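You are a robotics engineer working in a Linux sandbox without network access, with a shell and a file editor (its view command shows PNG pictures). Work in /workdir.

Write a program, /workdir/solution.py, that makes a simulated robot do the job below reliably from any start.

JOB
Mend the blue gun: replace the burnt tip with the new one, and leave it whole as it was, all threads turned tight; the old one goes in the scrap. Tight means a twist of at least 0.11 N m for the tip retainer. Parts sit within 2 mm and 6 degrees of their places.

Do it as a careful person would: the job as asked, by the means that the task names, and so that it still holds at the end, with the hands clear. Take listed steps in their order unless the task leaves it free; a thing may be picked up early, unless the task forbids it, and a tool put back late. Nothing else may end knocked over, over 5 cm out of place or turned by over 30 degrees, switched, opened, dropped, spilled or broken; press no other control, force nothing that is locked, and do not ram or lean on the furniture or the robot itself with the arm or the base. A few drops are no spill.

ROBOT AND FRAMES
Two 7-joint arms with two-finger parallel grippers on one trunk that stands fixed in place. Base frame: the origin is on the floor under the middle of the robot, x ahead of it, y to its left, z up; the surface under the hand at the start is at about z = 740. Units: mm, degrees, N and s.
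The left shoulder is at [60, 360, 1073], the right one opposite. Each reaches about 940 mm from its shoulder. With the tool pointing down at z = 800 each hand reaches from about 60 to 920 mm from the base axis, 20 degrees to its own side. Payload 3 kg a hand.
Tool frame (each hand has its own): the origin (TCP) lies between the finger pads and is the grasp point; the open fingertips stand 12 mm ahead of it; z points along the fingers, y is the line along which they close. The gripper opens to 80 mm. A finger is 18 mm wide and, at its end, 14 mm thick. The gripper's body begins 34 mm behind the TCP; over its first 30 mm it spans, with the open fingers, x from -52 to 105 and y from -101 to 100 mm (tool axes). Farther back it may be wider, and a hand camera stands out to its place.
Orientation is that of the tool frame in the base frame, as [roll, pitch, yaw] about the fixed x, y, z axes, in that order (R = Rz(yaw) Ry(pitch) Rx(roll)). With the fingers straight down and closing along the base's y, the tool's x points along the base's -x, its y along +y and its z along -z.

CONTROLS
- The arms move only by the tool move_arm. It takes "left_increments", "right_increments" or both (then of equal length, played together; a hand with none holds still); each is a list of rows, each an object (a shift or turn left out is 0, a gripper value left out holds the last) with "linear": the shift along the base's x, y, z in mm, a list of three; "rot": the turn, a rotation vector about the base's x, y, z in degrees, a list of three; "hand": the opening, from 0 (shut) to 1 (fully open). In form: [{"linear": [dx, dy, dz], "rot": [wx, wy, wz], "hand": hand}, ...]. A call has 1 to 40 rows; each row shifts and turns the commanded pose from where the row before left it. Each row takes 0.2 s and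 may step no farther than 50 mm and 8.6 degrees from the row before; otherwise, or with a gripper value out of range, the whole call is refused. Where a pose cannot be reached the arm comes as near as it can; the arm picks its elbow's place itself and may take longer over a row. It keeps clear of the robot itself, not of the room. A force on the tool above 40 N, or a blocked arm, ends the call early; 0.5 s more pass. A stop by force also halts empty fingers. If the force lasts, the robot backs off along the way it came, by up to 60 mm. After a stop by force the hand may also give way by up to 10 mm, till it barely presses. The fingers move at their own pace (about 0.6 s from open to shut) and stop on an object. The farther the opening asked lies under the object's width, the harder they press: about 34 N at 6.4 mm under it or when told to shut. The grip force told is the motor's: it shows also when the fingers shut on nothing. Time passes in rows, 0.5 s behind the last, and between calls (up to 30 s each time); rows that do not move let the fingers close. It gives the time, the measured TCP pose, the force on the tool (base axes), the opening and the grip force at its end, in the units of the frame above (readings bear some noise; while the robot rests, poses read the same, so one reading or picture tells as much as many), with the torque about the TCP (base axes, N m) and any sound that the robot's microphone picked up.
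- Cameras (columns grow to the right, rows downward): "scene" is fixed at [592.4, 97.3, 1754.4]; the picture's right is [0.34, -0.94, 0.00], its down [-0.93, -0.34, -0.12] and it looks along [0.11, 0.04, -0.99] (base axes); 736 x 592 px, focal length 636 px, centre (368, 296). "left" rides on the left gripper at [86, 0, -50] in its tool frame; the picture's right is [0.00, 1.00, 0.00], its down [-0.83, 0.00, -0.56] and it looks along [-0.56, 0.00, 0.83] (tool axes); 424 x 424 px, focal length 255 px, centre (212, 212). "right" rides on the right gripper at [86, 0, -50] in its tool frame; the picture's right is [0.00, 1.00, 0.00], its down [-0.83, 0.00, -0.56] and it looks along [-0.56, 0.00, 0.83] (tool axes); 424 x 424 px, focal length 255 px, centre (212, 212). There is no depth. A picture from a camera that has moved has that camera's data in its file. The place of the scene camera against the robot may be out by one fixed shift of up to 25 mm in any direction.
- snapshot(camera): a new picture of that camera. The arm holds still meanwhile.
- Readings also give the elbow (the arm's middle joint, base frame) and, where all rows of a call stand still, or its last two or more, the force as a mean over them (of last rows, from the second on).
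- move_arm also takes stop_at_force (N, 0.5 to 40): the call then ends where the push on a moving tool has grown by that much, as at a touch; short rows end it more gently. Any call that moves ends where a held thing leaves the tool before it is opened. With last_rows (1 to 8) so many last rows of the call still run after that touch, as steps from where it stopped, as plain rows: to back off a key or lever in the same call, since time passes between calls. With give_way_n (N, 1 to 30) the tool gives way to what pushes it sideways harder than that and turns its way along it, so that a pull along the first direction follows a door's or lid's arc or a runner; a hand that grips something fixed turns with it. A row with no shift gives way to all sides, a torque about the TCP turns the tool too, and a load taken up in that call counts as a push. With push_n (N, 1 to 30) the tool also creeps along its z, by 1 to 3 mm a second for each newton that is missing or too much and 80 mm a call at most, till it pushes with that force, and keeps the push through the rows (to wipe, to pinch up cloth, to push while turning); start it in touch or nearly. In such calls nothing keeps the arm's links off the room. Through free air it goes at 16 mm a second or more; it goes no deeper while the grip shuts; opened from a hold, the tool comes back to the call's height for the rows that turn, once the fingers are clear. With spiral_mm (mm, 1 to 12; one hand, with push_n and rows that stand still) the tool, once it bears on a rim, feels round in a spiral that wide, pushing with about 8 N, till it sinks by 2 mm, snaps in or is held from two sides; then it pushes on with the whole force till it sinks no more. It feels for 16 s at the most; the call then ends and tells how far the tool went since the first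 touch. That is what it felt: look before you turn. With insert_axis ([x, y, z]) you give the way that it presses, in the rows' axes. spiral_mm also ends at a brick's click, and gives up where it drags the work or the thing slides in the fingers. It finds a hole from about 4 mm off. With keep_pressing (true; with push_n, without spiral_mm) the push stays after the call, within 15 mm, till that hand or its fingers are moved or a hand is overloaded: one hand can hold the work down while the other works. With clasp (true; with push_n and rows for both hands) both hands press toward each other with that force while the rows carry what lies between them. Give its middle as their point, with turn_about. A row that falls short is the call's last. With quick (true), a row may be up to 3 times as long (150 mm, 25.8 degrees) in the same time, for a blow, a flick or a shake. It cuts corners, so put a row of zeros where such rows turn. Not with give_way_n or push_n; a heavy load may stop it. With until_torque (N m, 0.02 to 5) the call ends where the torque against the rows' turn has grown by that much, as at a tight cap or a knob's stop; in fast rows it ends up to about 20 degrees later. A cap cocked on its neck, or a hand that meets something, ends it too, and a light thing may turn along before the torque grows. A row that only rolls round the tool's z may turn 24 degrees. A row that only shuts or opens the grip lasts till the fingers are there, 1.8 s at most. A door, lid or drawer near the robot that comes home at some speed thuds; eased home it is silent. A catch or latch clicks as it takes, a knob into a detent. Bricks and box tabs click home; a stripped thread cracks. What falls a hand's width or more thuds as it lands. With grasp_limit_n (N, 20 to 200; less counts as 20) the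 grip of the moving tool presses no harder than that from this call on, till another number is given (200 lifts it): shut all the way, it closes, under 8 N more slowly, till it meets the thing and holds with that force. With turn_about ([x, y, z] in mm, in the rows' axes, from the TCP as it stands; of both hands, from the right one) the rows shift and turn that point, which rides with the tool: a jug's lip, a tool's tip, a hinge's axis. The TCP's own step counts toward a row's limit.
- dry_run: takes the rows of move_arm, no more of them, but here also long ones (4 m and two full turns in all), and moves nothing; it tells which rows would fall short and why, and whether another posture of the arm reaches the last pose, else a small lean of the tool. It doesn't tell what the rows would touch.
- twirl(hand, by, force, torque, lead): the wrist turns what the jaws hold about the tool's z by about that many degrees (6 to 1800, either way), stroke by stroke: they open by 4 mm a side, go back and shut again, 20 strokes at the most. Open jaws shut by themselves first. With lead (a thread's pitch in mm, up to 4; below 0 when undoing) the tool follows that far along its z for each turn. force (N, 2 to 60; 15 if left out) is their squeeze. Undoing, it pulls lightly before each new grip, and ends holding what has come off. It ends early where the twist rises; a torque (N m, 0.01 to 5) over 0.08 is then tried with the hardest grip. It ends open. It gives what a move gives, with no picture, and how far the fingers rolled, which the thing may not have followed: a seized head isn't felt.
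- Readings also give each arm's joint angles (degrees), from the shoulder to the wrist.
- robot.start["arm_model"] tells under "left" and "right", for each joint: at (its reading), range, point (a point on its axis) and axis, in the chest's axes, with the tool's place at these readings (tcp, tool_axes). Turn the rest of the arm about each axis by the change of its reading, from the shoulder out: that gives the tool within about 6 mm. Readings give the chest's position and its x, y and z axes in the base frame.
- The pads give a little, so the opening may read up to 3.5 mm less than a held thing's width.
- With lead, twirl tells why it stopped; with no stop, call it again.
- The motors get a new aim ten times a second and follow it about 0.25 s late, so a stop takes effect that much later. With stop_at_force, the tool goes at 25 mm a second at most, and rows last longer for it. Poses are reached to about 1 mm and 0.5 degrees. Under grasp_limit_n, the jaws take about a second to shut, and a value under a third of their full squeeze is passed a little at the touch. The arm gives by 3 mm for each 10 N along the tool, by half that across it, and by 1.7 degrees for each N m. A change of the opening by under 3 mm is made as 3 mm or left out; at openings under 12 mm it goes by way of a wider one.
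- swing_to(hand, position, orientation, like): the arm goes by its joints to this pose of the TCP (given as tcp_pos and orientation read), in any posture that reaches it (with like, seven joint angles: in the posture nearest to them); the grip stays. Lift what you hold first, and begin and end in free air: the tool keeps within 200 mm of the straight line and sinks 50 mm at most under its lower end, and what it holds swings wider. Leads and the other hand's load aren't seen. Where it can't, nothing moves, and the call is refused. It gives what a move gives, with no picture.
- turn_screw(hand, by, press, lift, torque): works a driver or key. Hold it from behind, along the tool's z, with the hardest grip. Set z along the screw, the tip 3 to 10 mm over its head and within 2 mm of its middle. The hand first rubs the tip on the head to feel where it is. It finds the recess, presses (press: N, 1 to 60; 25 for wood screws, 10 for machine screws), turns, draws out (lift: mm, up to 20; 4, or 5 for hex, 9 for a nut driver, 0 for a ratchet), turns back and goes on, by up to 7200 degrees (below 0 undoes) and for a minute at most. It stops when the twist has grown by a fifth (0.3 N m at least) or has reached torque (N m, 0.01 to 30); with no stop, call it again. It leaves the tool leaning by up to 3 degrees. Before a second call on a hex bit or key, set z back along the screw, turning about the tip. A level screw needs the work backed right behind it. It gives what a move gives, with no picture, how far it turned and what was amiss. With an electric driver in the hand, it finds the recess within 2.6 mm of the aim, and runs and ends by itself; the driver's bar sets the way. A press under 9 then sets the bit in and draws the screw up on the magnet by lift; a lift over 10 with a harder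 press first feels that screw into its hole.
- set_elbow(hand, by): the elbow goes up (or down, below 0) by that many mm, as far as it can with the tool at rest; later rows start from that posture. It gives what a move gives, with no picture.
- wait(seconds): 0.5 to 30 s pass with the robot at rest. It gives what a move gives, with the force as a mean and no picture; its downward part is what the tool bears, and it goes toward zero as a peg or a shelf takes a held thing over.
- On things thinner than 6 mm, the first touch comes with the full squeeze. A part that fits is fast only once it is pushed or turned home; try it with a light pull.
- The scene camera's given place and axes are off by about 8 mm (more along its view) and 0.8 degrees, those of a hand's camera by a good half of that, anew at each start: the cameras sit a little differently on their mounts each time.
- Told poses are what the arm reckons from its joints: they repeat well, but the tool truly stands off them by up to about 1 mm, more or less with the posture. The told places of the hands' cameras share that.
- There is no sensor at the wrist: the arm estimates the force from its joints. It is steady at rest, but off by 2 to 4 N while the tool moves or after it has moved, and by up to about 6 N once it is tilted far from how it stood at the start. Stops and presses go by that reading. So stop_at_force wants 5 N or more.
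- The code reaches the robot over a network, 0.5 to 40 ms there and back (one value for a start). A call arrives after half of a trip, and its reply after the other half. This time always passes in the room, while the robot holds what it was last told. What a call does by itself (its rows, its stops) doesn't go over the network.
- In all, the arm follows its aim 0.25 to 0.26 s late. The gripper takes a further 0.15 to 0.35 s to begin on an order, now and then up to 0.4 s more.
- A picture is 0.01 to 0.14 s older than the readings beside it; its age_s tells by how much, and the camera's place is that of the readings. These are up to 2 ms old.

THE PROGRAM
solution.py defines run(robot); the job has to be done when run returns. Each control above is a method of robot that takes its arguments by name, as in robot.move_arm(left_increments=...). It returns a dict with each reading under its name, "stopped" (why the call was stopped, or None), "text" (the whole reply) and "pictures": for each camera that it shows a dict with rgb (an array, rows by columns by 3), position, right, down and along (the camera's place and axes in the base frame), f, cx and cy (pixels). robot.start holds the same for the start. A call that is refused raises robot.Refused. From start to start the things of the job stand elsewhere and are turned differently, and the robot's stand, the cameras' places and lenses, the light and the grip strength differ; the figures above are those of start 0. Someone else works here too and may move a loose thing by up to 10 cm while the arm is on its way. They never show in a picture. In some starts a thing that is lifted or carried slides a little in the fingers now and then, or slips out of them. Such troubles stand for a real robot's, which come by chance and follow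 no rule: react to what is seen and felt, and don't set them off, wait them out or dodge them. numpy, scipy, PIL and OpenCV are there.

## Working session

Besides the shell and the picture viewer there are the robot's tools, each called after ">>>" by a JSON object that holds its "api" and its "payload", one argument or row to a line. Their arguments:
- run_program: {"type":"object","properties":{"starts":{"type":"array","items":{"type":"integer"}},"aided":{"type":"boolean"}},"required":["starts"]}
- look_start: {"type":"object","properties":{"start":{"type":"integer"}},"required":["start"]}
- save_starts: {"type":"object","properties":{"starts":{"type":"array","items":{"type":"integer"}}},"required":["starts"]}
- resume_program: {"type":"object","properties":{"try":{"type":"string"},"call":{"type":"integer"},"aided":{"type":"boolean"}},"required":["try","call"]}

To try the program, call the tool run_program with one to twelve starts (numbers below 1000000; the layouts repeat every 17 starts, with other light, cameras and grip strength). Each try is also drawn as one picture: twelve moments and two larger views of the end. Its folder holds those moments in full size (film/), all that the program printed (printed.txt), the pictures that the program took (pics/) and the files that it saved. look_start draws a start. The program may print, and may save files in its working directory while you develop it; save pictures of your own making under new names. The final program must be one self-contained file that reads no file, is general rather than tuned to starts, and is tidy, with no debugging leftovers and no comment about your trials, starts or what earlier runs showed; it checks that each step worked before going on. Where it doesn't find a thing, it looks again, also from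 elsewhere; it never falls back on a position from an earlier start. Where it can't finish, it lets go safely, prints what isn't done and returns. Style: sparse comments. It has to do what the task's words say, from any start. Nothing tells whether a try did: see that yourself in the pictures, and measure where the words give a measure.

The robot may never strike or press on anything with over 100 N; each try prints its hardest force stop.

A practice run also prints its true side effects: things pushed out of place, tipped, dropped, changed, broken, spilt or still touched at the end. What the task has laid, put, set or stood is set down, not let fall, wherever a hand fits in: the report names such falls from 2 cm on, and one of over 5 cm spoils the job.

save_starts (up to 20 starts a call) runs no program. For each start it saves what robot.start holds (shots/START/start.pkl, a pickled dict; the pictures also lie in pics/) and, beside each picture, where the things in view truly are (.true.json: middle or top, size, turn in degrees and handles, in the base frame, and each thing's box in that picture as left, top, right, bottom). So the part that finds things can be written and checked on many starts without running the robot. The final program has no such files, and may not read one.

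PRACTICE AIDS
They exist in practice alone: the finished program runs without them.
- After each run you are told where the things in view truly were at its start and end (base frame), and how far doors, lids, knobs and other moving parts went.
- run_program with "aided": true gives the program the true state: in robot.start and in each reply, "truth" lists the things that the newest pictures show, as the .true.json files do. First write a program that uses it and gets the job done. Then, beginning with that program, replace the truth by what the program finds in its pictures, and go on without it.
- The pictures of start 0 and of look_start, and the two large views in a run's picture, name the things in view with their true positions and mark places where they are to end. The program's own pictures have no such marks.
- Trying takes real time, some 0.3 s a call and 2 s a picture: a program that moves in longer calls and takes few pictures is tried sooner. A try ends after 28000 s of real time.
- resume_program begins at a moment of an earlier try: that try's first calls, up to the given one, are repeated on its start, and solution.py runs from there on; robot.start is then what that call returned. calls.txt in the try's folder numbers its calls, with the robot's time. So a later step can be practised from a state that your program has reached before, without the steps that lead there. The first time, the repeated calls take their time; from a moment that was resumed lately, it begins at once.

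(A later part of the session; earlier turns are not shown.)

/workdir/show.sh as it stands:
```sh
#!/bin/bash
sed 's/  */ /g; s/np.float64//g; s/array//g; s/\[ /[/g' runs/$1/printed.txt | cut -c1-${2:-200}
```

```bash
cd /workdir && ./show.sh 015_start0 170 | head -230
```

```text
 PIC 0 survey
 PIC 1 survey
#1 2s L survey n4 p[600.3 223.5 1039.5] y-0 l[0.1 0.1] f[-1. 1. 1.] w80.1 J15
#2 3s L survey n1 p[600.3 224.4 1039.6] y-0 l[0. -0.] f[-0. 0. 0.] w80.1 J14
 PIC 2 survey | new tip (644, 131, 761) tilt 0 yaw -109 | tip retainer (730, 90, 856) tilt 0 yaw -90 | gas nozzle (730, 90, 856) tilt 0 yaw -90 | burnt tip (730, 90, 869)
#4 4s R survey n3 p[601.2 -115.8 1039.8] y0 l[-0.1 0.1] f[-1. 0. 0.] w80.1 J25
#5 5s R survey n1 p[601. -116.1 1039.4] y-0 l[-0. 0.] f[-0. 1. -1.] w80.1 J25
 PIC 3 survey
 >> find new tip at [645.8 130.2 761.5] err [1.8 -0.8 0.5] true tilt 0
 >> survey [730.6 93.7 818. ] 90 tray [871.3 -24.8 99.9] tip [645.8 130.2 740. ] left
#7 9s R measure_gun/retire n10 p[439.3 -490.5 1082.9] y0 l[0.2 -0.1] f[0. 3. 0.] w80.1 J-13
#8 11s L measure_gun n11 p[729.7 93.8 935.4] y-80 l[0.1 -0.1] f[-1. 1. 3.] w80.1 J-52
#9 12s L measure_gun n1 p[730.1 94.2 935.2] y-80 l[0.2 -0.1] f[-0. 1. 3.] w80.1 J-52
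 PIC 4 measure_gun
#11 15s L measure_gun n11 p[730.1 94.3 935.2] y0 l[-0.2 -0. ] f[-1. 1. 1.] w80.1 J23
#12 16s L measure_gun n1 p[730.1 94.3 935.4] y-0 l[-0.2 -0.1] f[-1. 2. 1.] w80.1 J22
 PIC 5 measure_gun
 >> measure_gun [729.95, 89.35, 818.0] -0.94
#14 18s L take_off/grip_on_gun n1 p[729.5 89.7 920.4] y-0 l[-0.2 -0.1] f[-0. 1. 0.] w51.9 J23
#15 19s L take_off/grip_on_gun n1 p[729.7 89.5 912.2] y-0 l[-0.2 -0.1] f[-0. 1. 2.] w51.9 J23
#16 21s L grip_on_gun/lower_round n10 stop_a=9 p[730.2 89.4 864.6] y-0 l[-0.2 -0.1] f[-0. 0. 2.] w51.9 J23
#17 23s L take_off/grip_on_gun n3 p[730.3 89.7 864.4] y-0 l[-0.2 -0.1] f[-0. 0. 2.] w31.9 J23
#18 26s L set_aside/take_off n11 p[729.9 89.9 890.7] y-0 l[-0.2 -0.1] f[0. 2. -2.] w31.9 J23 heard: pop
#19 29s L set_aside/take_off n14 stop_a=15 p[730.2 89.4 943.5] y-0 l[-0.2 -0.1] f[0. 1. -2.] w31.9 J23
#20 30s L set_aside/park n1 p[730.1 89.6 955.1] y-0 l[-0.2 -0.1] f[0. 2. 0.] w31.9 J23
#21 31s L set_aside/park n4 p[605.8 -14.1 959.3] y-0 l[-0.1 -0.1] f[-0. 0. -1.] w31.9 J36
 PIC 6 park/check_hold | gas nozzle (606, -14, 951) tilt 0 yaw -90
 >> check_hold base [0.2 -0. 46.2] pitch 0 nozzle at [605.7 -14.1 951.1] err [-0.3 -0.1 0.1] true tilt 0
#23 32s L set_aside/park n6 p[605.7 -14.4 845.5] y-0 l[-0.1 0.2] f[0. 0. 1.] w22.0 J37 heard: thud stopped in row 5 (left hand): the held thing left the tool; the command
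 PIC 7 set_aside/park | gas nozzle (605, 90, 785) tilt 32 yaw -90
Trying again: the nozzle slipped out of the fingers.
#25 34s L find/lookouts n3 p[605.4 -13.8 919.5] y-0 l[-0.1 0.1] f[-1. -0. 1.] w0.0 J36
#26 35s L find/lookouts n3 p[535.8 -14.6 1019.8] y-0 l[0. 0.3] f[0. 1. 1.] w80.1 J39
#27 36s L find/lookouts n1 p[535.4 -14.5 1020.2] y-0 l[-0.1 0.4] f[1. 1. 2.] w80.1 J39
 PIC 8 find/lookouts | gas nozzle (605, 106, 756) tilt 90 yaw -179
 >> find nozzle at [604.1 105.2 778. ] err [-0.9 -0.8 22. ] true tilt 90
#29 38s L take_off/grip_on_gun n6 p[730.6 89.4 920.5] y-0 l[-0.1 0.4] f[-2. 1. 0.] w40.9 J23
#30 38s L take_off/grip_on_gun n1 p[730. 89.4 912.4] y-0 l[-0.1 0.2] f[-0. 0. 0.] w40.9 J23
#31 41s L grip_on_gun/lower_round n11 stop_a=9 p[730.2 89.4 861.6] y-0 l[-0.1 0.2] f[-0. 0. 1.] w40.9 J23
#32 43s L take_off/grip_on_gun n3 p[729.7 89.7 861.9] y-0 l[0. 0.2] f[-0. 1. 1.] w20.9 J23
#33 118s L take_off/unscrew n0 by=-1400 force=34 lead=-1.0 torque=0.8 p[729.7 89.5 865.2] y90 l[-0. -0.] f[-1. 0. 1.] w33.9 J105 fingers rolled: -990.0 strokes: 7
#34 135s L take_off/unscrew n0 by=-1400 force=34 lead=-1.0 torque=0.8 p[729.5 90.3 870.4] y90 l[-0.1 -0.2] f[0. 2. 0.] w20.9 J105 fingers rolled: -180.0 strokes: 2 stoppe
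#35 138s L set_aside/take_off n11 p[729.5 90.1 897.2] y90 l[-0.1 -0.2] f[-0. 1. -0.] w20.9 J105
#36 139s L set_aside/take_off n4 stop_a=15 p[729.3 90.5 912.5] y90 l[-0.1 -0.3] f[-0. 1. -1.] w20.9 J106
#37 140s L set_aside/park n1 p[729.4 90.5 923.6] y90 l[-0.1 -0.2] f[-0. 1. -1.] w20.9 J106
#38 143s L set_aside/park n12 p[606.1 -46.5 926.6] y0 l[-0.1 -0.1] f[0. 1. 1.] w20.9 J38
 PIC 9 park/check_hold | tip retainer (606, -46, 920) tilt 0 yaw -96
 >> check_hold base [-0. -0. 14.6] pitch 0 retainer at [606.1 -46.5 921.2] err [0.1 -0.5 1.2] true tilt 0
#40 144s L set_aside/park n6 p[606. -46.3 772.6] y-0 l[-0.1 -0.2] f[-0. 0. 1.] w20.9 J38
#41 148s L set_aside/park n20 stop_a=6 p[605.8 -46.2 755.7] y-0 l[-0.1 -0.1] f[1. 2. 2.] w20.9 J38 STOP
#42 149s L set_aside/park n2 p[605.8 -46.2 755.6] y-0 l[-0.1 -0.1] f[1. 2. 2.] w40.7 J38
#43 150s L set_aside/park n3 p[605.7 -45.9 804.9] y-0 l[-0.1 -0.1] f[0. 0. 0.] w40.7 J38
#44 152s L take_off/grip_on_gun n4 p[605.4 -46. 920. ] y-0 l[-0.1 -0.1] f[1. 1. 0.] w40.7 J38
#45 154s L take_off/grip_on_gun n5 p[731. 89.7 920.4] y-0 l[-0.2 0. ] f[-0. 0. 1.] w28.8 J22
#46 154s L take_off/grip_on_gun n1 p[730.2 89.7 912.4] y-0 l[-0.1 -0.1] f[-1. -0. 2.] w28.8 J22
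#47 156s L grip_on_gun/lower_round n7 stop_a=9 p[730. 89.4 881.2] y-0 l[-0.1 -0.1] f[-0. 0. 3.] w28.8 J22
#48 158s L take_off/grip_on_gun n3 p[730.1 89.4 881.4] y-0 l[-0.1 -0.1] f[0. 0. 3.] w9.0 J22
#49 161s L discard/take_off n11 p[730.1 89. 908.1] y-0 l[-0.1 -0.1] f[0. 0. 0.] w9.0 J22
#50 162s L discard/park n2 p[729.9 89. 942.5] y-0 l[-0.1 -0.1] f[0. 1. 1.] w9.0 J22
#51 163s L discard/park n6 p[618.1 -122.2 945.3] y-0 l[-0. -0.1] f[0. 1. 0.] w9.0 J42
 PIC 10 park/check_hold | tip retainer (606, -46, 749) tilt 0 yaw -97 | burnt tip (618, -122, 933) tilt 0 yaw -90
 >> check_hold base [0.1 -0. 33.2] pitch 0 burnt tip at [618.1 -122.2 933.6] err [0.1 -0.2 0.6] true tilt 0
#53 165s L discard/park n6 p[618.3 -123.1 791.8] y-0 l[-0.2 -0.2] f[-1. 1. 1.] w9.0 J43
#54 169s L discard/park n21 stop_a=6 p[618.1 -123. 773.5] y-0 l[-0.1 -0.1] f[-1. 2. 2.] w9.0 J43 STOP
#55 170s L discard/park n2 p[618.1 -123. 773.5] y-0 l[-0.1 -0.1] f[-1. 2. 2.] w29.0 J43
#56 171s L discard/park n3 p[617.9 -122.7 823.3] y-0 l[-0.1 -0.1] f[-0. 0. 0.] w29.0 J43
#57 173s L discard/retire n4 p[617.8 -122.2 919.4] y0 l[-0. -0.1] f[-1. 0. 0.] w29.0 J42
#58 178s L discard/retire n16 p[441.2 489.8 1083. ] y-0 l[-0.1 -0.2] f[-1. -0. 1.] w80.1 J-9
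#59 181s R pick_up/locate n11 p[617.5 -121.5 929.3] y80 l[-0.3 0.2] f[-1. 0. -1.] w80.1 J-56
#60 181s R pick_up/locate n1 p[617.8 -122.8 929.5] y80 l[-0.1 0.1] f[-1. 0. -0.] w80.1 J-56
 PIC 11 pick_up/locate | burnt tip (618, -123, 761) tilt 0 yaw -90
#62 185s R pick_up/locate n11 p[617.7 -123. 929.7] y-0 l[0.2 -0.1] f[0. 1. -1.] w80.1 J21
#63 186s R pick_up/locate n1 p[617.7 -123. 929.7] y-0 l[0.2 -0.1] f[0. 1. -0.] w80.1 J20
 PIC 12 pick_up/locate
 >> locate axis [0. 0. 1.] burnt tip at [618.1 -123.4 761.1] err [0.1 -0.4 0.1] true tilt 0
#65 188s R discard/pick_up n1 p[617.7 -123. 929.8] y-0 l[0.2 -0.1] f[0. 1. -0.] w24.9 J20
#66 189s R discard/pick_up n5 p[617.4 -123.5 807.5] y-0 l[0.2 -0.1] f[0. 1. -2.] w24.9 J18
 PIC 13 discard/pick_up
#68 192s R pick_up/lower_round n7 stop_a=9 p[617.8 -123.8 773.1] y-0 l[0.2 -0.1] f[-0. 2. 1.] w24.9 J17
#69 193s R discard/pick_up n3 p[617.7 -123.4 773.1] y-0 l[0.2 -0.1] f[0. 2. -0.] w9.0 J17
#70 195s R discard/scrap n6 p[617.7 -123.2 942.7] y-0 l[0.1 -0. ] f[-0. 1. -2.] w9.0 J20
#71 197s R discard/scrap n7 p[854.2 -31.2 943. ] y8 l[9.6 -22.9] f[-0. -0. -1.] w9.0 J12
#72 198s R discard/scrap n1 p[854.3 -31.2 939.7] y7 l[9.5 -22.8] f[-1. -0. 1.] w9.0 J12
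 PIC 14 scrap/check_hold | burnt tip (861, -29, 927) tilt 21 yaw -81
 >> check_hold base [-0.2 0. 33.1] pitch 0 burnt tip at [858.9 -29.3 929.3] err [-2.1 -0.3 2.3] true tilt 21
#74 199s R discard/scrap n3 p[862.2 -27. 940.4] y23 l[11.6 -27.9] f[-0. 1. -1.] w9.0 J-1
#75 201s R discard/scrap n5 p[862.5 -26.5 795.2] y23 l[11.6 -27.9] f[-1. 1. -1.] w8.8 J-1
#76 204s R discard/scrap n11 stop_a=6 p[863.1 -26.4 778.1] y23 l[11.5 -27.8] f[0. 0. 0.] w8.8 J-1 STOP
#77 205s R discard/scrap n2 p[863.1 -26.4 778.1] y23 l[11.5 -27.8] f[0. -0. 0.] w20.9 J-1
#78 207s R scrap/seen_in_tray n6 p[862.4 -26.7 930.4] y23 l[11.5 -27.8] f[-0. -0. -0.] w20.9 J-1
#79 209s R scrap/seen_in_tray n6 p[785.1 -58.5 950.5] y-0 l[0.1 -0. ] f[-0. 1. -0.] w79.6 J21
#80 210s R scrap/seen_in_tray n1 p[785.2 -58.6 950.6] y0 l[0.1 0. ] f[-0. 1. 0.] w79.6 J21
 PIC 15 scrap/seen_in_tray | burnt tip (865, -59, 750) tilt 94 yaw -87 | scrap (869, -24, 744) tilt None yaw -80
 >> seen_in_tray True
#82 214s R seat_tip/retire n14 p[441.6 -489.3 1083.1] y0 l[0.1 0. ] f[-1. 2. -0.] w79.6 J-9
#83 218s L pick_up/locate n11 p[645.9 131.9 930.4] y-80 l[-0.1 -0. ] f[-0. -1. 0.] w80.1 J-61
#84 219s L pick_up/locate n1 p[646.1 130.6 930.5] y-80 l[0. -0.] f[-0. -1. 0.] w80.1 J-61
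 PIC 16 pick_up/locate
#86 222s L pick_up/locate n11 p[646.5 130.4 930.5] y-0 l[-0.2 -0.3] f[0. 1. 1.] w80.1 J14
#87 223s L pick_up/locate n1 p[646.5 130.5 930.5] y-0 l[-0.2 -0.3] f[0. 1. 1.] w80.1 J15
 PIC 17 pick_up/locate
 >> locate axis [0. 0. 1.] new tip at [644.3 131.1 761.2] err [0.3 0.1 0.2] true tilt 0
#89 225s L seat_tip/pick_up n2 p[644.5 131. 929.9] y15 l[-0.1 -0.3] f[-0. 1. 0.] w25.1 J29
#90 226s L seat_tip/pick_up n5 p[645.1 131.4 807.4] y15 l[-0.2 -0.4] f[-1. 0. 1.] w25.1 J24
#91 227s L seat_tip/pick_up n1 p[644.4 131.2 807.6] y15 l[-0.2 -0.4] f[0. 0. 0.] w25.1 J24
 PIC 18 seat_tip/pick_up
#93 229s L pick_up/lower_round n8 stop_a=9 p[644.2 131.7 767.7] y15 l[-0.1 -0.3] f[1. 0. 2.] w25.1 J24
#94 231s L seat_tip/pick_up n3 p[644.2 131.7 767.8] y15 l[-0.2 -0.4] f[1. 0. 2.] w9.9 J24
#95 233s L seat_tip/set_on n6 p[644.5 131.6 937. ] y15 l[-0.1 -0.3] f[-2. 1. 0.] w9.9 J29
#96 234s L seat_tip/set_on n3 p[729.3 118.8 936.4] y-0 l[-0.2 -0.3] f[-2. 1. -0.] w9.9 J12
#97 235s L seat_tip/set_on n1 p[729.7 119.2 908.5] y-0 l[-0.1 -0.4] f[-0. 0. 1.] w9.9 J12
 PIC 19 set_on/check_hold | new tip (730, 120, 902) tilt 0 yaw -124
 >> check_hold base [0. -0. 27.9] pitch 0 new tip at [729.7 119.2 902.1] err [-0.3 -0.8 0.1] true tilt 0
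#99 236s L seat_tip/set_on n1 p[730.7 90.1 898.6] y-0 l[-0.1 -0.4] f[0. 0. 1.] w9.9 J15
#100 236s L seat_tip/set_on n1 p[729.9 88.8 889.1] y-0 l[-0.1 -0.4] f[-1. 1. 3.] w9.9 J14
#101 240s L seat_tip/set_on n13 stop_a=6 p[729.7 89.3 876. ] y-0 l[-0.1 -0.4] f[-0. 1. 3.] w9.9 J14 STOP
#102 241s L seat_tip/set_on n2 p[729.8 89.3 876. ] y-0 l[-0.1 -0.4] f[-0. 0. 3.] w28.8 J14
#103 242s L seat_tip/seen_on_gun n2 p[729.6 89.5 934.5] y-0 l[-0.3 -0.1] f[-2. 1. 0.] w80.1 J15
#104 243s L seat_tip/seen_on_gun n1 p[729.6 89.5 934.4] y-0 l[-0.3 -0.1] f[-2. 0. 0.] w80.1 J15
 PIC 20 seat_tip/seen_on_gun | new tip (730, 89, 869) tilt 0 yaw -124
 >> seen_on_gun new tip True 0.3
#106 246s L pick_up/locate n11 p[605.5 -45.8 930.2] y-80 l[-0.1 -0.1] f[-1. 1. 0.] w80.1 J-43
#107 247s L pick_up/locate n1 p[605.3 -45.8 930.3] y-80 l[-0.1 -0. ] f[-1. 1. 0.] w80.1 J-43
 PIC 21 pick_up/locate
#109 250s L pick_up/locate n11 p[605.3 -46.3 930.6] y0 l[-0.3 -0.3] f[0. 1. 1.] w80.1 J32
#110 251s L pick_up/locate n1 p[605.6 -45.9 930.2] y-0 l[-0.3 -0.3] f[0. 1. 2.] w80.1 J31
 PIC 22 pick_up/locate
 >> locate axis [0. 0. 1.] retainer at [605.3 -46.3 748.7] err [-0.7 -0.3 -0.3] true tilt 0
#112 253s L screw_on/pick_up n1 p[604.9 -46.2 930.4] y-0 l[-0.3 -0.3] f[0. 1. 2.] w37.0 J31
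#113 254s L screw_on/pick_up n6 p[605.8 -46.3 783.3] y-0 l[-0.1 -0.2] f[-1. 1. 2.] w37.0 J29
 PIC 23 screw_on/pick_up
#115 256s L pick_up/lower_round n6 stop_a=9 p[604.8 -46.2 754.4] y-0 l[-0.2 -0.2] f[-0. 1. 2.] w37.0 J29
#116 258s L screw_on/pick_up n3 p[604.9 -46.1 754.4] y-0 l[-0.2 -0.2] f[-1. 1. 2.] w20.9 J29
#117 259s L screw_on/set_on n6 p[605.4 -45.9 923.8] y-0 l[-0.1 -0.2] f[-0. -0. -1.] w20.9 J31
#118 261s L screw_on/set_on n5 p[728.9 118.6 930.2] y-0 l[-0.3 -0.2] f[-0. -0. 1.] w20.9 J13
 PIC 24 set_on/check_hold | tip retainer (729, 119, 925) tilt 0 yaw -97
 >> check_hold base [-0.2 -0. 14.4] pitch 0 retainer at [729.2 118.6 925. ] err [0.2 -0.4 0. ] true tilt 0
#120 262s L screw_on/set_on n1 p[730.3 89.8 919.6] y-0 l[-0.2 -0.2] f[-0. 0. 1.] w20.9 J16
#121 263s L screw_on/set_on n1 p[729.3 89.3 910.7] y-0 l[-0.2 -0.2] f[-1. 0. 2.] w20.9 J16
#122 266s L screw_on/set_on n13 stop_a=8 p[729.6 89. 873.8] y-0 l[-0.2 -0.2] f[-0. 0. 0.] w20.9 J15
#123 268s L screw_on/set_on n11 stop_a=6 p[729.7 89.5 864.1] y-0 l[-0.2 -0.2] f[0. 1. 2.] w20.9 J15 STOP
#124 270s L screw_on/set_on n2 p[729.7 89.5 864.1] y-0 l[-0.2 -0.2] f[-0. 0. 1.] w40.7 J15
#125 271s L screw_on/seen_on_gun n3 p[729.7 89.6 934.8] y-0 l[-0.1 -0.2] f[-0. 0. -0.] w79.9 J16
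#126 271s L screw_on/seen_on_gun n1 p[729.8 89.4 935.1] y-0 l[-0.2 -0.2] f[-1. 0. -0.] w79.9 J16
 PIC 25 screw_on/seen_on_gun | new tip (730, 90, 869) tilt 0 yaw -123 | tip retainer (730, 90, 859) tilt 0 yaw -97
 >> seen_on_gun retainer True 1.1
#128 273s L screw_on/grip_on_gun n1 p[729.5 89.2 912.4] y-0 l[-0.2 -0.2] f[-0. 1. 1.] w40.7 J16
#129 275s L grip_on_gun/lower_round n10 stop_a=9 p[730.5 89.4 863.8] y-0 l[-0.2 -0.2] f[-0. 0. 2.] w40.7 J15
#130 277s L screw_on/grip_on_gun n3 p[730.6 89.6 863.9] y-0 l[-0.2 -0.2] f[-0. 1. 2.] w20.9 J15
#131 347s L screw_on n0 by=1400 force=25 lead=1.0 torque=0.2 p[730.2 90.3 862.5] y-118 l[-0.2 -0.1] f[0. -0. 2.] w33.9 J-87 fingers rolled: 1056.0 strokes: 8 stopped: the
#132 361s L screw_on n0 by=90 force=25 lead=1.0 torque=0.2 p[730.4 90. 862.7] y-148 l[0.1 -0.1] f[-0. 0. 1.] w33.0 J-115 fingers rolled: 22.0 strokes: 2 stopped: the twis
#133 375s L screw_on n0 by=90 force=25 lead=1.0 torque=0.2 p[730.5 89.8 862.6] y-178 l[0. -0.3] f[-0. 2. 1.] w33.0 J-142 fingers rolled: 22.0 strokes: 2 stopped: the twis
#134 388s L screw_on n0 by=90 force=25 lead=1.0 torque=0.2 p[730.6 89.5 862.6] y-208 l[-0.1 -0.3] f[-1. 1. 2.] w33.0 J-170 fingers rolled: 22.0 strokes: 2 stopped: the tw
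#135 389s L take_off/grip_on_gun n2 p[730.6 89.8 919.7] y-208 l[-0.1 -0.3] f[-1. 2. 1.] w33.0 J-171
#136 395s L take_off/grip_on_gun n28 p[730.3 89.1 919.7] y-0 l[0.1 0.1] f[-1. 0. 1.] w40.9 J22
#137 396s L take_off/grip_on_gun n1 p[729.7 89.4 912.5] y-0 l[-0. 0.] f[0. 1. 2.] w40.9 J22
#138 398s L grip_on_gun/lower_round n10 stop_a=9 p[730.5 89.3 864.9] y-0 l[-0. 0.] f[-0. 0. 2.] w40.9 J22
#139 400s L take_off/grip_on_gun n3 p[730.5 89.6 864.5] y-0 l[-0. 0.] f[-0. 0. 2.] w20.7 J22
#140 475s L take_off/unscrew n0 by=-1400 force=34 lead=-1.0 torque=0.8 p[729.7 89.3 866.5] y91 l[0.4 0.3] f[1. 2. 2.] w33.4 J106 fingers rolled: -990.0 strokes: 7
#141 492s L take_off/unscrew n0 by=-1400 force=34 lead=-1.0 torque=0.8 p[729.3 89.6 872.6] y91 l[0.4 0.4] f[0. 0. -0.] w20.5 J106 fingers rolled: -180.0 strokes: 2 stoppe
#142 495s L screw_on/take_off n11 p[729.1 89.8 898.8] y91 l[0.4 0.4] f[0. 1. 0.] w20.5 J106
#143 496s L screw_on/take_off n4 stop_a=15 p[729.2 90.1 911.4] y91 l[0.4 0.4] f[-1. 0. -1.] w20.5 J106
Trying again: the retainer does not tighten.
#144 497s L screw_on/set_on n1 p[729.4 89.4 923.9] y91 l[0.4 0.4] f[-0. 1. 0.] w20.5 J107
#145 500s L screw_on/set_on n13 p[731.1 119.9 930.4] y0 l[-0. 0.1] f[-1. 1. 2.] w20.5 J20
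 PIC 26 set_on/check_hold | tip retainer (731, 120, 923) tilt 0 yaw -105
 >> check_hold base [0.3 -0. 17.7] pitch 0 retainer at [730.8 119.9 922. ] err [-0.2 -0.1 -1. ] true tilt 0
#147 501s L screw_on/set_on n1 p[730.3 89.5 922.2] y0 l[-0. 0.1] f[0. 0. -0.] w20.5 J22
#148 502s L screw_on/set_on n1 p[730.4 89.4 913.9] y0 l[0. 0.] f[0. 0. 2.] w20.5 J22
#149 505s L screw_on/set_on n13 stop_a=8 p[730.7 89.6 876.9] y0 l[0. 0.] f[0. 1. 2.] w20.5 J23
#150 507s L screw_on/set_on n11 stop_a=6 p[730.2 89.9 867.4] y0 l[0. 0.] f[0. 1. 2.] w20.5 J23 STOP
#151 508s L screw_on/set_on n2 p[730.2 89.9 867.4] y0 l[0. 0.] f[0. 1. 2.] w40.5 J23
#152 510s L screw_on/seen_on_gun n3 p[730.3 89.2 934.5] y-0 l[-0. 0.] f[-0. 1. 0.] w79.4 J22
#153 510s L screw_on/seen_on_gun n1 p[730.2 89.2 935. ] y-0 l[-0. 0.] f[-0. 0. 0.] w79.4 J22
 PIC 27 screw_on/seen_on_gun | tip retainer (730, 90, 859) tilt 0 yaw -105
 >> seen_on_gun retainer True 0.9
#155 512s L screw_on/grip_on_gun n1 p[730. 89.1 912.1] y-0 l[-0. 0.] f[0. 1. -0.] w40.5 J22
#156 514s L grip_on_gun/lower_round n10 stop_a=9 p[730.7 89.2 864.4] y-0 l[-0. 0.] f[-0. 1. 1.] w40.5 J22
#157 516s L screw_on/grip_on_gun n3 p[730.8 89.7 864.5] y-0 l[-0. 0.] f[-0. 2. 1.] w20.5 J22
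#158 587s L screw_on n0 by=1400 force=25 lead=1.0 torque=0.2 p[729.5 89.4 861.3] y-122 l[-0.6 0.5] f[0. 1. 1.] w32.8 J-90 fingers rolled: 1056.0 strokes: 8 stopped: the t
#159 599s L screw_on n0 by=90 force=25 lead=1.0 torque=0.2 p[729.4 89.2 861.3] y-122 l[-0.7 0.4] f[0. 1. 0.] w32.8 J-91 fingers rolled: 0.0 strokes: 2 stopped: the twist 
#160 600s L screw_on n2 p[729.4 89.2 861.3] y-122 l[-0.7 0.4] f[-0. 1. 0.] w40.7 J-91
#161 602s L screw_on/seen_on_gun n2 p[729.9 89. 920.8] y-122 l[-0.7 0.4] f[1. 1. 0.] w40.7 J-92
#162 606s L screw_on/seen_on_gun n17 p[729.6 88.7 935.7] y0 l[-0.1 -0.1] f[-1. 0. 1.] w79.6 J23
#163 606s L screw_on/seen_on_gun n1 p[729.6 88.6 935.6] y0 l[-0.1 -0.1] f[-1. 0. 1.] w79.6 J23
 PIC 28 screw_on/seen_on_gun | tip retainer (730, 90, 856) tilt 0 yaw -106
 >> seen_on_gun retainer True -1.0
#165 609s L pick_up/locate n11 p[603.9 105.5 930.5] y-80 l[-0.1 -0.1] f[0. 1. 1.] w79.6 J-50
#166 610s L pick_up/locate n1 p[603.9 105.4 930.4] y-80 l[-0.1 -0.1] f[1. 1. 2.] w79.6 J-49
 PIC 29 pick_up/locate
#168 613s L pick_up/locate n11 p[604.1 105.6 930.5] y0 l[-0.1 -0.2] f[-0. 1. 1.] w79.6 J27
#169 614s L pick_up/locate n1 p[604.2 105.7 930.5] y-0 l[-0. -0.2] f[-0. 1. 1.] w79.6 J27
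 PIC 30 pick_up/locate
 >> locate axis [0. 1. -0.] nozzle at [605.6 105.2 754. ] err [0.6 -0.8 -2. ] true tilt 90
#171 617s L click_on/pick_up n13 p[605.2 104.6 930.3] y-90 l[15.1 -0.1] f[-1. 1. 0.] w47.7 J-48
#172 619s L click_on/pick_up n6 p[605.4 104.5 798.3] y-90 l[15.1 -0.1] f[-1. 1. 1.] w47.7 J-42
 PIC 31 click_on/pick_up
#174 621s L pick_up/lower_round n9 stop_a=9 p[605.4 104.2 757.5] y-90 l[15.1 -0.1] f[-1. 0. 2.] w47.7 J-40
#175 623s L click_on/pick_up n3 p[605.4 104.4 757.6] y-90 l[15.1 -0.1] f[-1. 0. 2.] w31.5 J-40
#176 624s L set_on/gun_pose n12 p[605. 104.3 861.6] y-90 l[15. -0.1] f[0. 2. -1.] w0.0 J-45 stopped in row 4 (left hand): the held thing left the tool; the commanded pose
 PIC 32 set_on/gun_pose | gas nozzle (574, 68, 756) tilt 90 yaw 177
Trying again: the nozzle slipped out of the fingers.
#178 626s L find/lookouts n3 p[605. 104.2 921.8] y-90 l[15. -0.1] f[-2. 1. -1.] w0.0 J-48
#179 629s L find/lookouts n13 p[534.8 104.2 1019.7] y0 l[0.2 0.1] f[1. 1. -0.] w79.6 J29
#180 630s L find/lookouts n1 p[534.7 103.9 1019.5] y0 l[0.2 0.1] f[1. 1. -0.] w79.6 J29
 PIC 33 find/lookouts | gas nozzle (556, 69, 756) tilt 90 yaw -3
 >> find nozzle at [555.3 69.3 778. ] err [-0.7 0.3 22. ] true tilt 90
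#182 633s L pick_up/locate n11 p[555.9 69.4 929.2] y-80 l[-0.2 0.1] f[0. 1. 3.] w79.6 J-46
#183 633s L pick_up/locate n1 p[555.8 69.3 929.3] y-80 l[-0.2 0.1] f[0. 2. 3.] w79.6 J-46
 PIC 34 pick_up/locate
#185 636s L pick_up/locate n11 p[555.4 69.1 929.3] y0 l[-0.1 0.1] f[0. 1. 1.] w79.6 J32
#186 637s L pick_up/locate n1 p[555.5 69.2 929.1] y0 l[-0.1 0.2] f[-0. 2. 1.] w79.6 J32
 PIC 35 pick_up/locate
 >> locate axis [0.1 1. -0. ] nozzle at [555.9 68.8 753.5] err [-0.1 -0.2 -2.5] true tilt 90
#188 641s L click_on/pick_up n13 p[555.5 69. 929.6] y-94 l[-0.2 -0.1] f[-1. 2. 2.] w47.7 J-59
#189 642s L click_on/pick_up n6 p[556. 69.6 795.5] y-94 l[-0.2 -0.2] f[-1. 0. 1.] w47.7 J-53
#190 643s L click_on/pick_up n1 p[555.9 68.7 795. ] y-94 l[-0.2 -0.1] f[-1. 1. 0.] w47.7 J-53
 PIC 36 click_on/pick_up | gas nozzle (633, 54, 756) tilt 90 yaw -163
Trying again: the nozzle is not where it was.
#192 645s L pick_up/locate n5 p[555. 69.4 919.7] y-94 l[-0.2 -0.1] f[-0. 1. 0.] w47.7 J-58
#193 646s L pick_up/locate n2 p[555.8 68.7 929.8] y-80 l[0.1 -0.1] f[0. 1. 1.] w79.6 J-44
#194 646s L pick_up/locate n1 p[555.6 68.5 929.6] y-80 l[0.1 0. ] f[-0. 1. 1.] w79.6 J-45
 PIC 37 pick_up/locate
Trying again: the nozzle is not where it was.
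#196 648s L pick_up/locate n2 p[632.1 54.5 929.9] y-80 l[0.1 0.1] f[0. 1. 1.] w79.6 J-46
#197 648s L pick_up/locate n1 p[631.8 54.6 929.6] y-80 l[0.1 0. ] f[0. 2. 1.] w79.6 J-46
 PIC 38 pick_up/locate
#199 651s L pick_up/locate n11 p[632.1 54.8 929.8] y1 l[-0.1 -0. ] f[1. 1. 1.] w79.6 J30
#200 652s L pick_up/locate n1 p[632.1 54.8 929.8] y0 l[-0.1 -0. ] f[0. 1. 1.] w79.6 J29
 PIC 39 pick_up/locate
```

View /workdir/runs/015_start0/film.png

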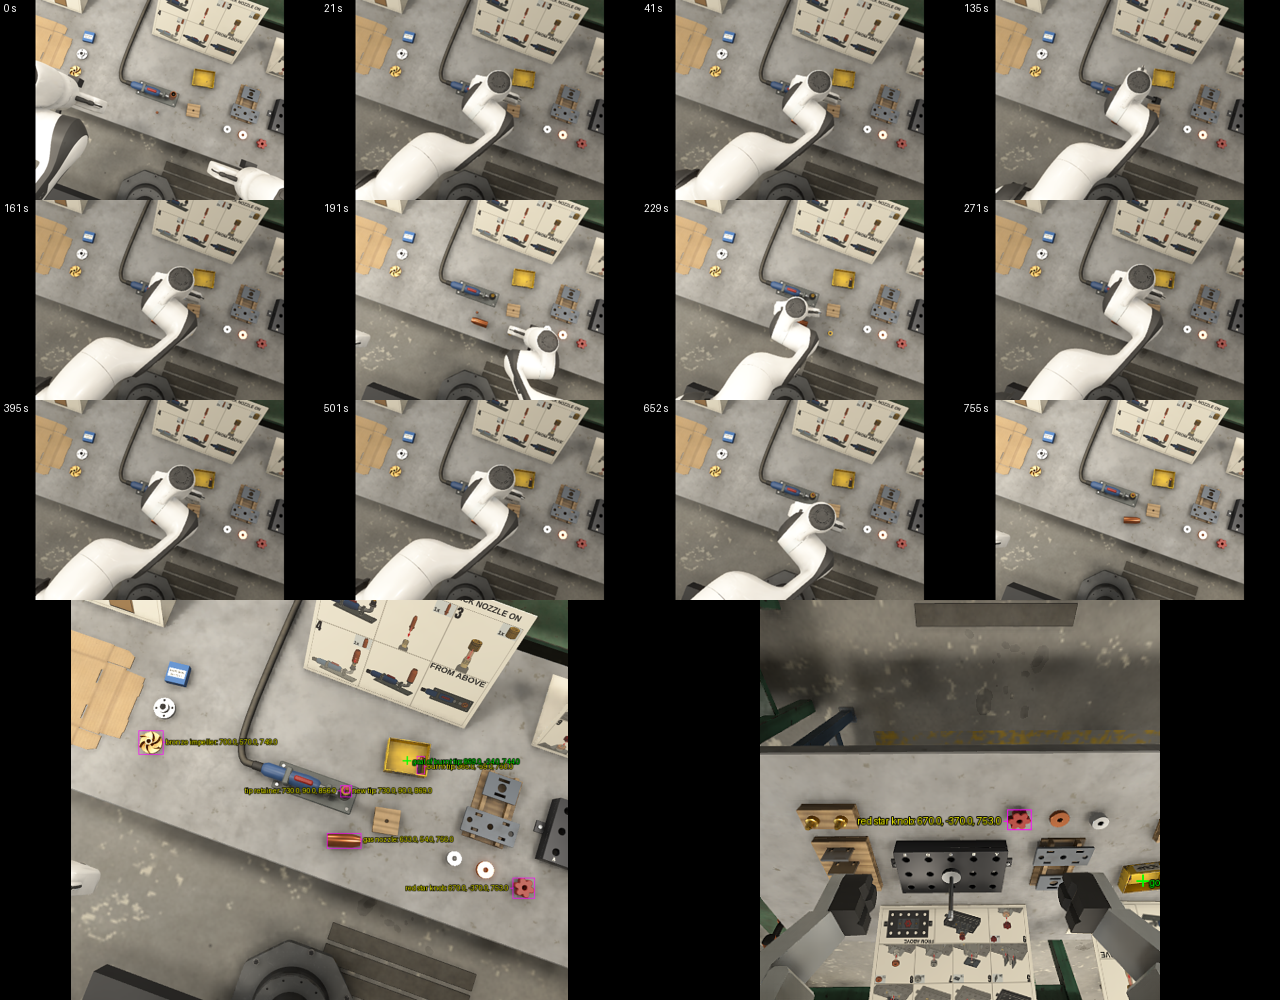

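```bash
cd /workdir && ./show.sh 015_start0 170 | sed -n 231,260p; echo ======; ./show.sh 015_start8 170 | sed -n 1,110p
```

```text
 >> locate axis [0.3 -1. -0. ] nozzle at [633.2 54.1 754.7] err [0.2 0.1 -1.3] true tilt 90
#202 655s L click_on/pick_up n10 p[633.2 54. 929.7] y-73 l[-0. 0.] f[0. 0. 1.] w47.7 J-39
#203 657s L click_on/pick_up n6 p[632.8 51.7 828.9] y-72 l[0.3 -0.9] f[-2. 1. 4.] w47.7 J-37 stopped in row 6 (left hand): the force on the tool passed its limit at 139 N
Trying again: the left arm was stopped: stopped in row 6 (left hand): the force on the tool passed its limit at 139 N (the readings are from after the stop); the commande
#204 658s L pick_up/locate n4 p[632.9 51.9 920.7] y-72 l[0.2 -0.6] f[0. 1. 1.] w47.7 J-39
#205 660s L pick_up/locate n1 p[633.7 53.9 930.6] y-80 l[0.1 -0.6] f[0. 0. -1.] w79.6 J-46
#206 660s L pick_up/locate n1 p[633.6 53.8 930.6] y-80 l[0.1 -0.6] f[0. 0. -1.] w79.6 J-46
 PIC 40 pick_up/locate
#208 663s L pick_up/locate n11 p[633.6 54.3 929.6] y0 l[0.7 -0.1] f[-0. 1. 0.] w79.6 J30
#209 664s L pick_up/locate n1 p[633.5 54. 930.1] y0 l[0.7 -0.1] f[0. 1. 0.] w79.6 J30
 PIC 41 pick_up/locate
 >> locate axis [0.3 -1. 0. ] nozzle at [633.2 53.7 754.7] err [0.2 -0.3 -1.3] true tilt 90
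#211 667s L click_on/pick_up n10 p[633.6 53.9 930. ] y-73 l[0.3 -0.7] f[0. 2. 1.] w47.7 J-39
#212 669s L click_on/pick_up n6 p[633.3 53.5 827.6] y-73 l[0.8 -1.5] f[-2. 2. 4.] w47.7 J-36 stopped in row 6 (left hand): the force on the tool passed its limit at 86 N 
Trying again: the left arm was stopped: stopped in row 6 (left hand): the force on the tool passed its limit at 86 N (the readings are from after the stop); the commanded
#213 670s L pick_up/locate n4 p[632.9 53.7 921.7] y-73 l[0.6 -1.1] f[-0. 1. -1.] w47.7 J-38
#214 671s L pick_up/locate n2 p[633.4 53.1 930.9] y-80 l[-0.1 0.5] f[0. 1. -0.] w79.6 J-47
#215 672s L pick_up/locate n1 p[633.3 52.9 930.9] y-80 l[-0.1 0.4] f[0. 1. 0.] w79.6 J-46
 PIC 42 pick_up/locate
#217 675s L pick_up/locate n11 p[633.1 53.6 930.5] y-0 l[-0.6 -0.1] f[-0. 1. -0.] w79.6 J28
#218 676s L pick_up/locate n1 p[633.4 53.6 930.4] y-0 l[-0.6 -0.1] f[-1. 1. -0.] w79.6 J28
 PIC 43 pick_up/locate
 >> locate axis [0.3 -1. -0. ] nozzle at [633.4 54. 754.6] err [0.4 -0. -1.4] true tilt 90
#220 678s L click_on/pick_up n10 p[633.3 53.6 930.5] y-73 l[-0.2 0.4] f[1. 1. 0.] w47.7 J-40
#221 680s L click_on/pick_up n6 p[632.4 52.2 830. ] y-72 l[-0. -0.3] f[-1. 2. 2.] w47.7 J-37 stopped in row 6 (left hand): the force on the tool passed its limit at 138 N
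Trying again: the left arm was stopped: stopped in row 6 (left hand): the force on the tool passed its limit at 138 N (the readings are from after the stop); the commande
#222 681s L pick_up/locate n3 p[632.2 51.6 919.5] y-72 l[-0.1 -0. ] f[-1. 1. 1.] w47.7 J-38
#223 682s L pick_up/locate n2 p[634.3 53.6 930.1] y-80 l[-0.1 -0. ] f[-1. 1. -1.] w79.6 J-46
#224 683s L pick_up/locate n1 p[634.3 53.6 929.8] y-80 l[-0.1 -0. ] f[-1. 2. -1.] w79.6 J-46
 PIC 44 pick_up/locate
======
 PIC 0 survey
 PIC 1 survey
#1 2s R survey n2 p[602.4 -119.3 1040.2] y0 l[-0. 0.2] f[0. 1. 2.] w80.0 J25
#2 2s R survey n1 p[602.4 -119.4 1039.8] y-0 l[0. 0.1] f[0. 1. 1.] w80.0 J25
 PIC 2 survey | new tip (788, -58, 761) tilt 0 yaw -114 | gas nozzle (730, 90, 856) tilt 0 yaw -90 | scrap (885, 124, 744) tilt None yaw -108 | tip holder (708, -8, 747) 
#4 4s L survey n5 p[602.5 220.8 1040.4] y-0 l[0.1 -0. ] f[0. -1. 1.] w80.0 J15
#5 5s L survey n1 p[602.7 220.7 1039.9] y-0 l[-0. 0.] f[1. -0. 0.] w80.0 J15
 PIC 3 survey
 >> find new tip at [804.6 -72.9 761.5] err [16.6 -14.9 0.5] true tilt 0
 >> survey [732.5 90.4 818. ] 91 tray [885.8 124. 73.2] tip [804.6 -72.9 740. ] left
#7 8s R measure_gun/retire n10 p[438.6 -490.4 1083. ] y0 l[0.2 0. ] f[-1. 1. 0.] w80.0 J-13
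#8 11s L measure_gun n11 p[732.4 90.9 934.6] y-80 l[0.1 0.1] f[1. -1. 0.] w80.0 J-52
#9 12s L measure_gun n1 p[732.4 91.2 934.3] y-80 l[0.1 0.1] f[0. -1. 1.] w80.0 J-52
 PIC 4 measure_gun | burnt tip (730, 90, 869) tilt 0 yaw -90
#11 15s L measure_gun n11 p[732.6 90.5 934.6] y0 l[-0.1 -0. ] f[1. 0. 0.] w80.0 J23
#12 15s L measure_gun n1 p[732.6 90.6 934.8] y0 l[-0.1 -0. ] f[1. 0. 0.] w80.0 J23
 PIC 5 measure_gun
 >> measure_gun [730.21, 89.14, 818.0] -0.65
#14 17s L take_off/grip_on_gun n1 p[729.5 89.4 911.9] y-0 l[-0.1 0. ] f[1. -1. 0.] w52.1 J23
#15 20s L grip_on_gun/lower_round n10 stop_a=9 p[730.3 89.1 863.8] y-0 l[-0.1 0. ] f[2. -2. 1.] w52.1 J23
#16 21s L take_off/grip_on_gun n3 p[730.4 89.5 863.8] y0 l[-0.1 -0. ] f[2. -2. 1.] w31.9 J23
#17 24s L set_aside/take_off n11 p[730.6 89.3 890.2] y0 l[-0.1 -0. ] f[2. -1. -2.] w31.9 J23 heard: pop
#18 27s L set_aside/take_off n14 stop_a=15 p[730.1 89.8 943. ] y0 l[-0.1 -0. ] f[-0. -2. -1.] w31.9 J23
#19 28s L set_aside/park n1 p[730.3 89.6 954.7] y0 l[-0.1 0.1] f[1. -1. -1.] w31.9 J23
#20 29s L set_aside/park n3 p[618.4 89.1 958.3] y0 l[-0.1 0.1] f[0. -2. -0.] w31.9 J27
 PIC 6 park/check_hold | gas nozzle (618, 90, 950) tilt 0 yaw -90
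 >> check_hold base [0.1 -0. 45.9] pitch 0 nozzle at [618.3 89.1 950.4] err [0.3 -0.9 0.4] true tilt 0
#22 31s L set_aside/park n6 p[618.4 88.8 804. ] y0 l[-0.1 -0. ] f[-1. -1. -0.] w31.9 J28
#23 35s L set_aside/park n21 stop_a=6 p[618.8 88.6 786. ] y0 l[-0.1 -0. ] f[0. -1. 1.] w31.9 J28 STOP
#24 36s L set_aside/park n2 p[618.8 88.6 786. ] y0 l[-0.1 -0. ] f[0. -1. 1.] w52.1 J28
#25 38s L set_aside/park n3 p[617.8 89.1 836.1] y0 l[-0.1 -0. ] f[-0. -0. 0.] w52.1 J28
#26 39s L take_off/grip_on_gun n3 p[618.1 89.3 920.4] y-0 l[-0.1 0. ] f[1. -0. -1.] w52.1 J27
#27 40s L take_off/grip_on_gun n3 p[729.8 88.9 919.7] y0 l[-0. 0.2] f[0. 1. -0.] w40.9 J23
#28 40s L take_off/grip_on_gun n1 p[730. 89. 912.5] y0 l[-0.1 -0. ] f[0. -0. 0.] w40.9 J23
#29 43s L grip_on_gun/lower_round n11 stop_a=9 p[730.4 88.6 861.4] y0 l[-0.1 -0. ] f[0. -1. 0.] w40.9 J23
#30 45s L take_off/grip_on_gun n3 p[730.4 89.5 861.5] y0 l[0. 0.] f[-0. 2. 0.] w21.1 J23
#31 119s L take_off/unscrew n0 by=-1400 force=34 lead=-1.0 torque=0.8 p[729.9 89.6 864.1] y90 l[-0.5 0.1] f[1. -0. 1.] w32.9 J105 fingers rolled: -990.0 strokes: 7
#32 136s L take_off/unscrew n0 by=-1400 force=34 lead=-1.0 torque=0.8 p[730.1 89.6 869.3] y90 l[-0.3 0. ] f[1. -0. -1.] w20.8 J105 fingers rolled: -180.0 strokes: 2 stopp
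#33 138s L set_aside/take_off n11 p[730.1 88.9 896.1] y90 l[-0.3 0. ] f[0. 1. -1.] w20.8 J106
#34 140s L set_aside/take_off n4 stop_a=15 p[730. 90.2 912.3] y90 l[-0.3 0. ] f[-1. -1. 0.] w20.8 J106
#35 140s L set_aside/park n1 p[729.8 90.2 923.5] y90 l[-0.3 0. ] f[-0. -2. -1.] w20.8 J106
#36 143s L set_aside/park n13 p[618.5 240.7 926.2] y0 l[-0.1 -0. ] f[1. -2. 1.] w20.8 J11
 PIC 7 park/check_hold | tip retainer (619, 241, 922) tilt 0 yaw -89 | gas nozzle (618, 89, 778) tilt 0 yaw -90
 >> check_hold base [0.1 0. 14.5] pitch 0 retainer at [618.4 240.7 921. ] err [-0.6 -0.3 -1. ] true tilt 0
#38 145s L set_aside/park n6 p[618.6 240.5 772.3] y0 l[-0.1 -0.1] f[1. 1. 2.] w20.8 J10
#39 149s L set_aside/park n20 stop_a=6 p[618.5 240.5 754. ] y1 l[-0.1 -0. ] f[-0. 0. 1.] w20.8 J10 STOP
#40 150s L set_aside/park n2 p[618.5 240.5 753.9] y1 l[-0.1 -0. ] f[-0. -0. 0.] w40.9 J10
#41 151s L set_aside/park n3 p[618.3 240.9 804.1] y1 l[-0.1 -0. ] f[1. -0. 0.] w40.9 J10
#42 153s L take_off/grip_on_gun n4 p[617.8 240.9 920. ] y1 l[-0.1 -0. ] f[-1. -1. -1.] w40.9 J12
#43 155s L take_off/grip_on_gun n5 p[730.4 89.4 920.5] y0 l[0.1 0.1] f[1. 0. 0.] w28.8 J22
#44 155s L take_off/grip_on_gun n1 p[730.2 88.7 911.8] y0 l[-0.1 -0. ] f[0. -1. -0.] w28.8 J22
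#45 157s L grip_on_gun/lower_round n7 stop_a=9 p[730.5 88.5 880.6] y0 l[-0.1 -0. ] f[0. -0. 0.] w28.8 J22
#46 159s L take_off/grip_on_gun n3 p[730.6 88.9 880.8] y0 l[-0. -0.] f[1. 1. 0.] w9.0 J22
#47 161s L discard/take_off n11 p[730.1 88.8 907.2] y0 l[-0.1 -0. ] f[0. -1. -0.] w9.0 J22
#48 162s L discard/scrap n2 p[730.1 88.9 942.2] y0 l[-0.1 -0. ] f[0. -1. 0.] w9.0 J22
#49 168s L discard/scrap n25 p[877.7 126.8 942.5] y-181 l[-5.5 -19.4] f[1. -0. 0.] w9.0 J-154
#50 169s L discard/scrap n1 p[877.7 126.7 941.4] y-181 l[-5.5 -19.3] f[0. -0. -0.] w9.0 J-154
 PIC 8 scrap/check_hold | burnt tip (882, 126, 931) tilt 21 yaw 89
 >> check_hold base [0.2 0. 32.9] pitch 0 burnt tip at [881.6 125.6 930.8] err [-0.4 -0.4 -0.2] true tilt 21
#52 170s L discard/scrap n5 p[876.6 127.1 845.2] y-181 l[-5.5 -19.4] f[1. 0. -1.] w0.0 J-153 heard: thud stopped in row 4 (left hand): the held thing left the tool; the c
 PIC 9 discard/scrap | burnt tip (768, 143, 750) tilt 104 yaw 88
Trying again: the burnt tip slipped out of the fingers.
#54 172s L trace/seen_in_tray n3 p[876.5 127.3 923.6] y-181 l[-5.5 -19.3] f[1. 0. -0.] w0.0 J-154
#55 177s L trace/seen_in_tray n25 p[811.7 145. 951.2] y1 l[-0.1 -0. ] f[1. -2. 1.] w79.4 J16
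#56 178s L trace/seen_in_tray n1 p[811.6 145.1 950.8] y0 l[-0.1 -0. ] f[1. -1. 1.] w79.4 J16
 PIC 10 trace/seen_in_tray | burnt tip (772, 143, 749) tilt 108 yaw 88
#58 181s L trace/seen_in_tray n11 p[812.7 143.6 950.8] y-80 l[0.3 -0. ] f[-1. -1. 0.] w79.4 J-60
#59 182s L trace/seen_in_tray n1 p[812.7 143.3 950.8] y-79 l[0.2 -0.1] f[-1. -1. 1.] w79.4 J-60
 PIC 11 trace/seen_in_tray
#61 186s L trace/seen_in_tray n19 p[812.6 143.5 950.9] y61 l[-0.1 0.2] f[2. -1. -1.] w79.4 J74
#62 187s L trace/seen_in_tray n1 p[812.7 143.2 950.8] y60 l[-0.2 0.1] f[1. -0. -0.] w79.4 J74
 PIC 12 trace/seen_in_tray
 >> seen_in_tray False
#64 189s L find/lookouts n8 p[796.7 130.4 1020.5] y0 l[0. 0.] f[1. -1. 1.] w79.4 J18
#65 190s L find/lookouts n1 p[796.6 130.3 1020.4] y1 l[0. 0.] f[1. -1. 1.] w79.4 J18
 PIC 13 find/lookouts
#67 192s L find/lookouts n10 p[804.3 147.2 1020.6] y70 l[-0.2 -0.2] f[0. -1. 1.] w79.4 J84
#68 193s L find/lookouts n1 p[804.2 147.1 1020.5] y70 l[-0.1 -0.1] f[0. -1. 1.] w79.4 J83
 PIC 14 find/lookouts | tip retainer (619, 241, 749) tilt 0 yaw -89
 >> find burnt tip at [770.9 143.4 761.5] err [-1.1 0.4 12.5] true tilt 108
#70 199s L pick_up/locate n20 p[770.8 142.6 930.4] y-80 l[0.4 0.2] f[1. -2. 1.] w79.4 J-57
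#71 200s L pick_up/locate n1 p[770.8 142.7 930.4] y-79 l[0.4 0.2] f[1. -2. 1.] w79.4 J-57
 PIC 15 pick_up/locate
#73 202s L pick_up/locate n11 p[770.9 142.8 930.3] y1 l[-0. 0.3] f[1. -1. 1.] w79.4 J18
#74 203s L pick_up/locate n1 p[770.8 142.8 930.2] y0 l[-0. 0.3] f[1. -1. 1.] w79.4 J18
 PIC 16 pick_up/locate
 >> locate axis [1. -0. -0.] burnt tip at [769.6 141.6 747.6] err [-2.4 -1.4 -1.4] true tilt 108
#76 205s L discard/pick_up n1 p[771.7 141.2 930.3] y-2 l[0. 0.3] f[1. 0. 0.] w24.8 J16
#77 207s L discard/pick_up n7 p[772. 141.2 780.6] y-2 l[0. 0.3] f[0. 0. 2.] w24.8 J16
#78 208s L discard/pick_up n1 p[771.7 141.4 780.2] y-2 l[0. 0.3] f[0. 0. 1.] w24.8 J16
 PIC 17 discard/pick_up
Trying again: the burnt tip is not where it was.
#80 210s L pick_up/locate n5 p[771.2 141.5 919.5] y-2 l[0. 0.3] f[0. -0. 0.] w24.8 J16
#81 213s L pick_up/locate n11 p[769.5 141.1 929.9] y-80 l[0.1 0. ] f[1. -1. 1.] w79.7 J-57
#82 213s L pick_up/locate n1 p[769.5 141.5 929.7] y-80 l[0.2 0. ] f[1. -1. 1.] w79.7 J-57
 PIC 18 pick_up/locate
#84 216s L pick_up/locate n11 p[769.3 141.6 930.1] y0 l[-0.1 0.1] f[0. -1. 0.] w79.7 J18
#85 217s L pick_up/locate n1 p[769.3 141.8 930.2] y0 l[-0.1 0.1] f[0. -1. 0.] w79.7 J18
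 PIC 19 pick_up/locate
 >> locate axis [1. -0. -0.] burnt tip at [769.5 141.5 747.4] err [-2.5 -1.5 -1.6] true tilt 108
#87 219s L discard/pick_up n1 p[771.6 141.5 929.9] y-1 l[-0.1 0.1] f[-0. -1. 1.] w25.1 J16
#88 221s L discard/pick_up n7 p[770.7 141.3 779.4] y-1 l[-0.1 0.1] f[1. -0. 0.] w25.1 J16
#89 222s L discard/pick_up n1 p[770.6 141.4 779.1] y-1 l[-0.1 0.1] f[0. 0. -0.] w25.1 J16
 PIC 20 discard/pick_up
Trying again: the burnt tip is not where it was.
#91 224s L pick_up/locate n5 p[771.6 141.3 920.5] y-1 l[-0.1 0.1] f[0. -1. 0.] w25.1 J16
#92 227s L pick_up/locate n11 p[769.3 141. 930.5] y-80 l[0.3 -0.1] f[1. -1. 1.] w80.0 J-57
#93 227s L pick_up/locate n1 p[769.2 141.5 929.8] y-80 l[0.3 -0.1] f[0. -1. 1.] w80.0 J-57
 PIC 21 pick_up/locate
#95 230s L pick_up/locate n11 p[769.1 141.6 930.5] y0 l[-0.2 0.2] f[0. -0. 1.] w80.0 J18
```

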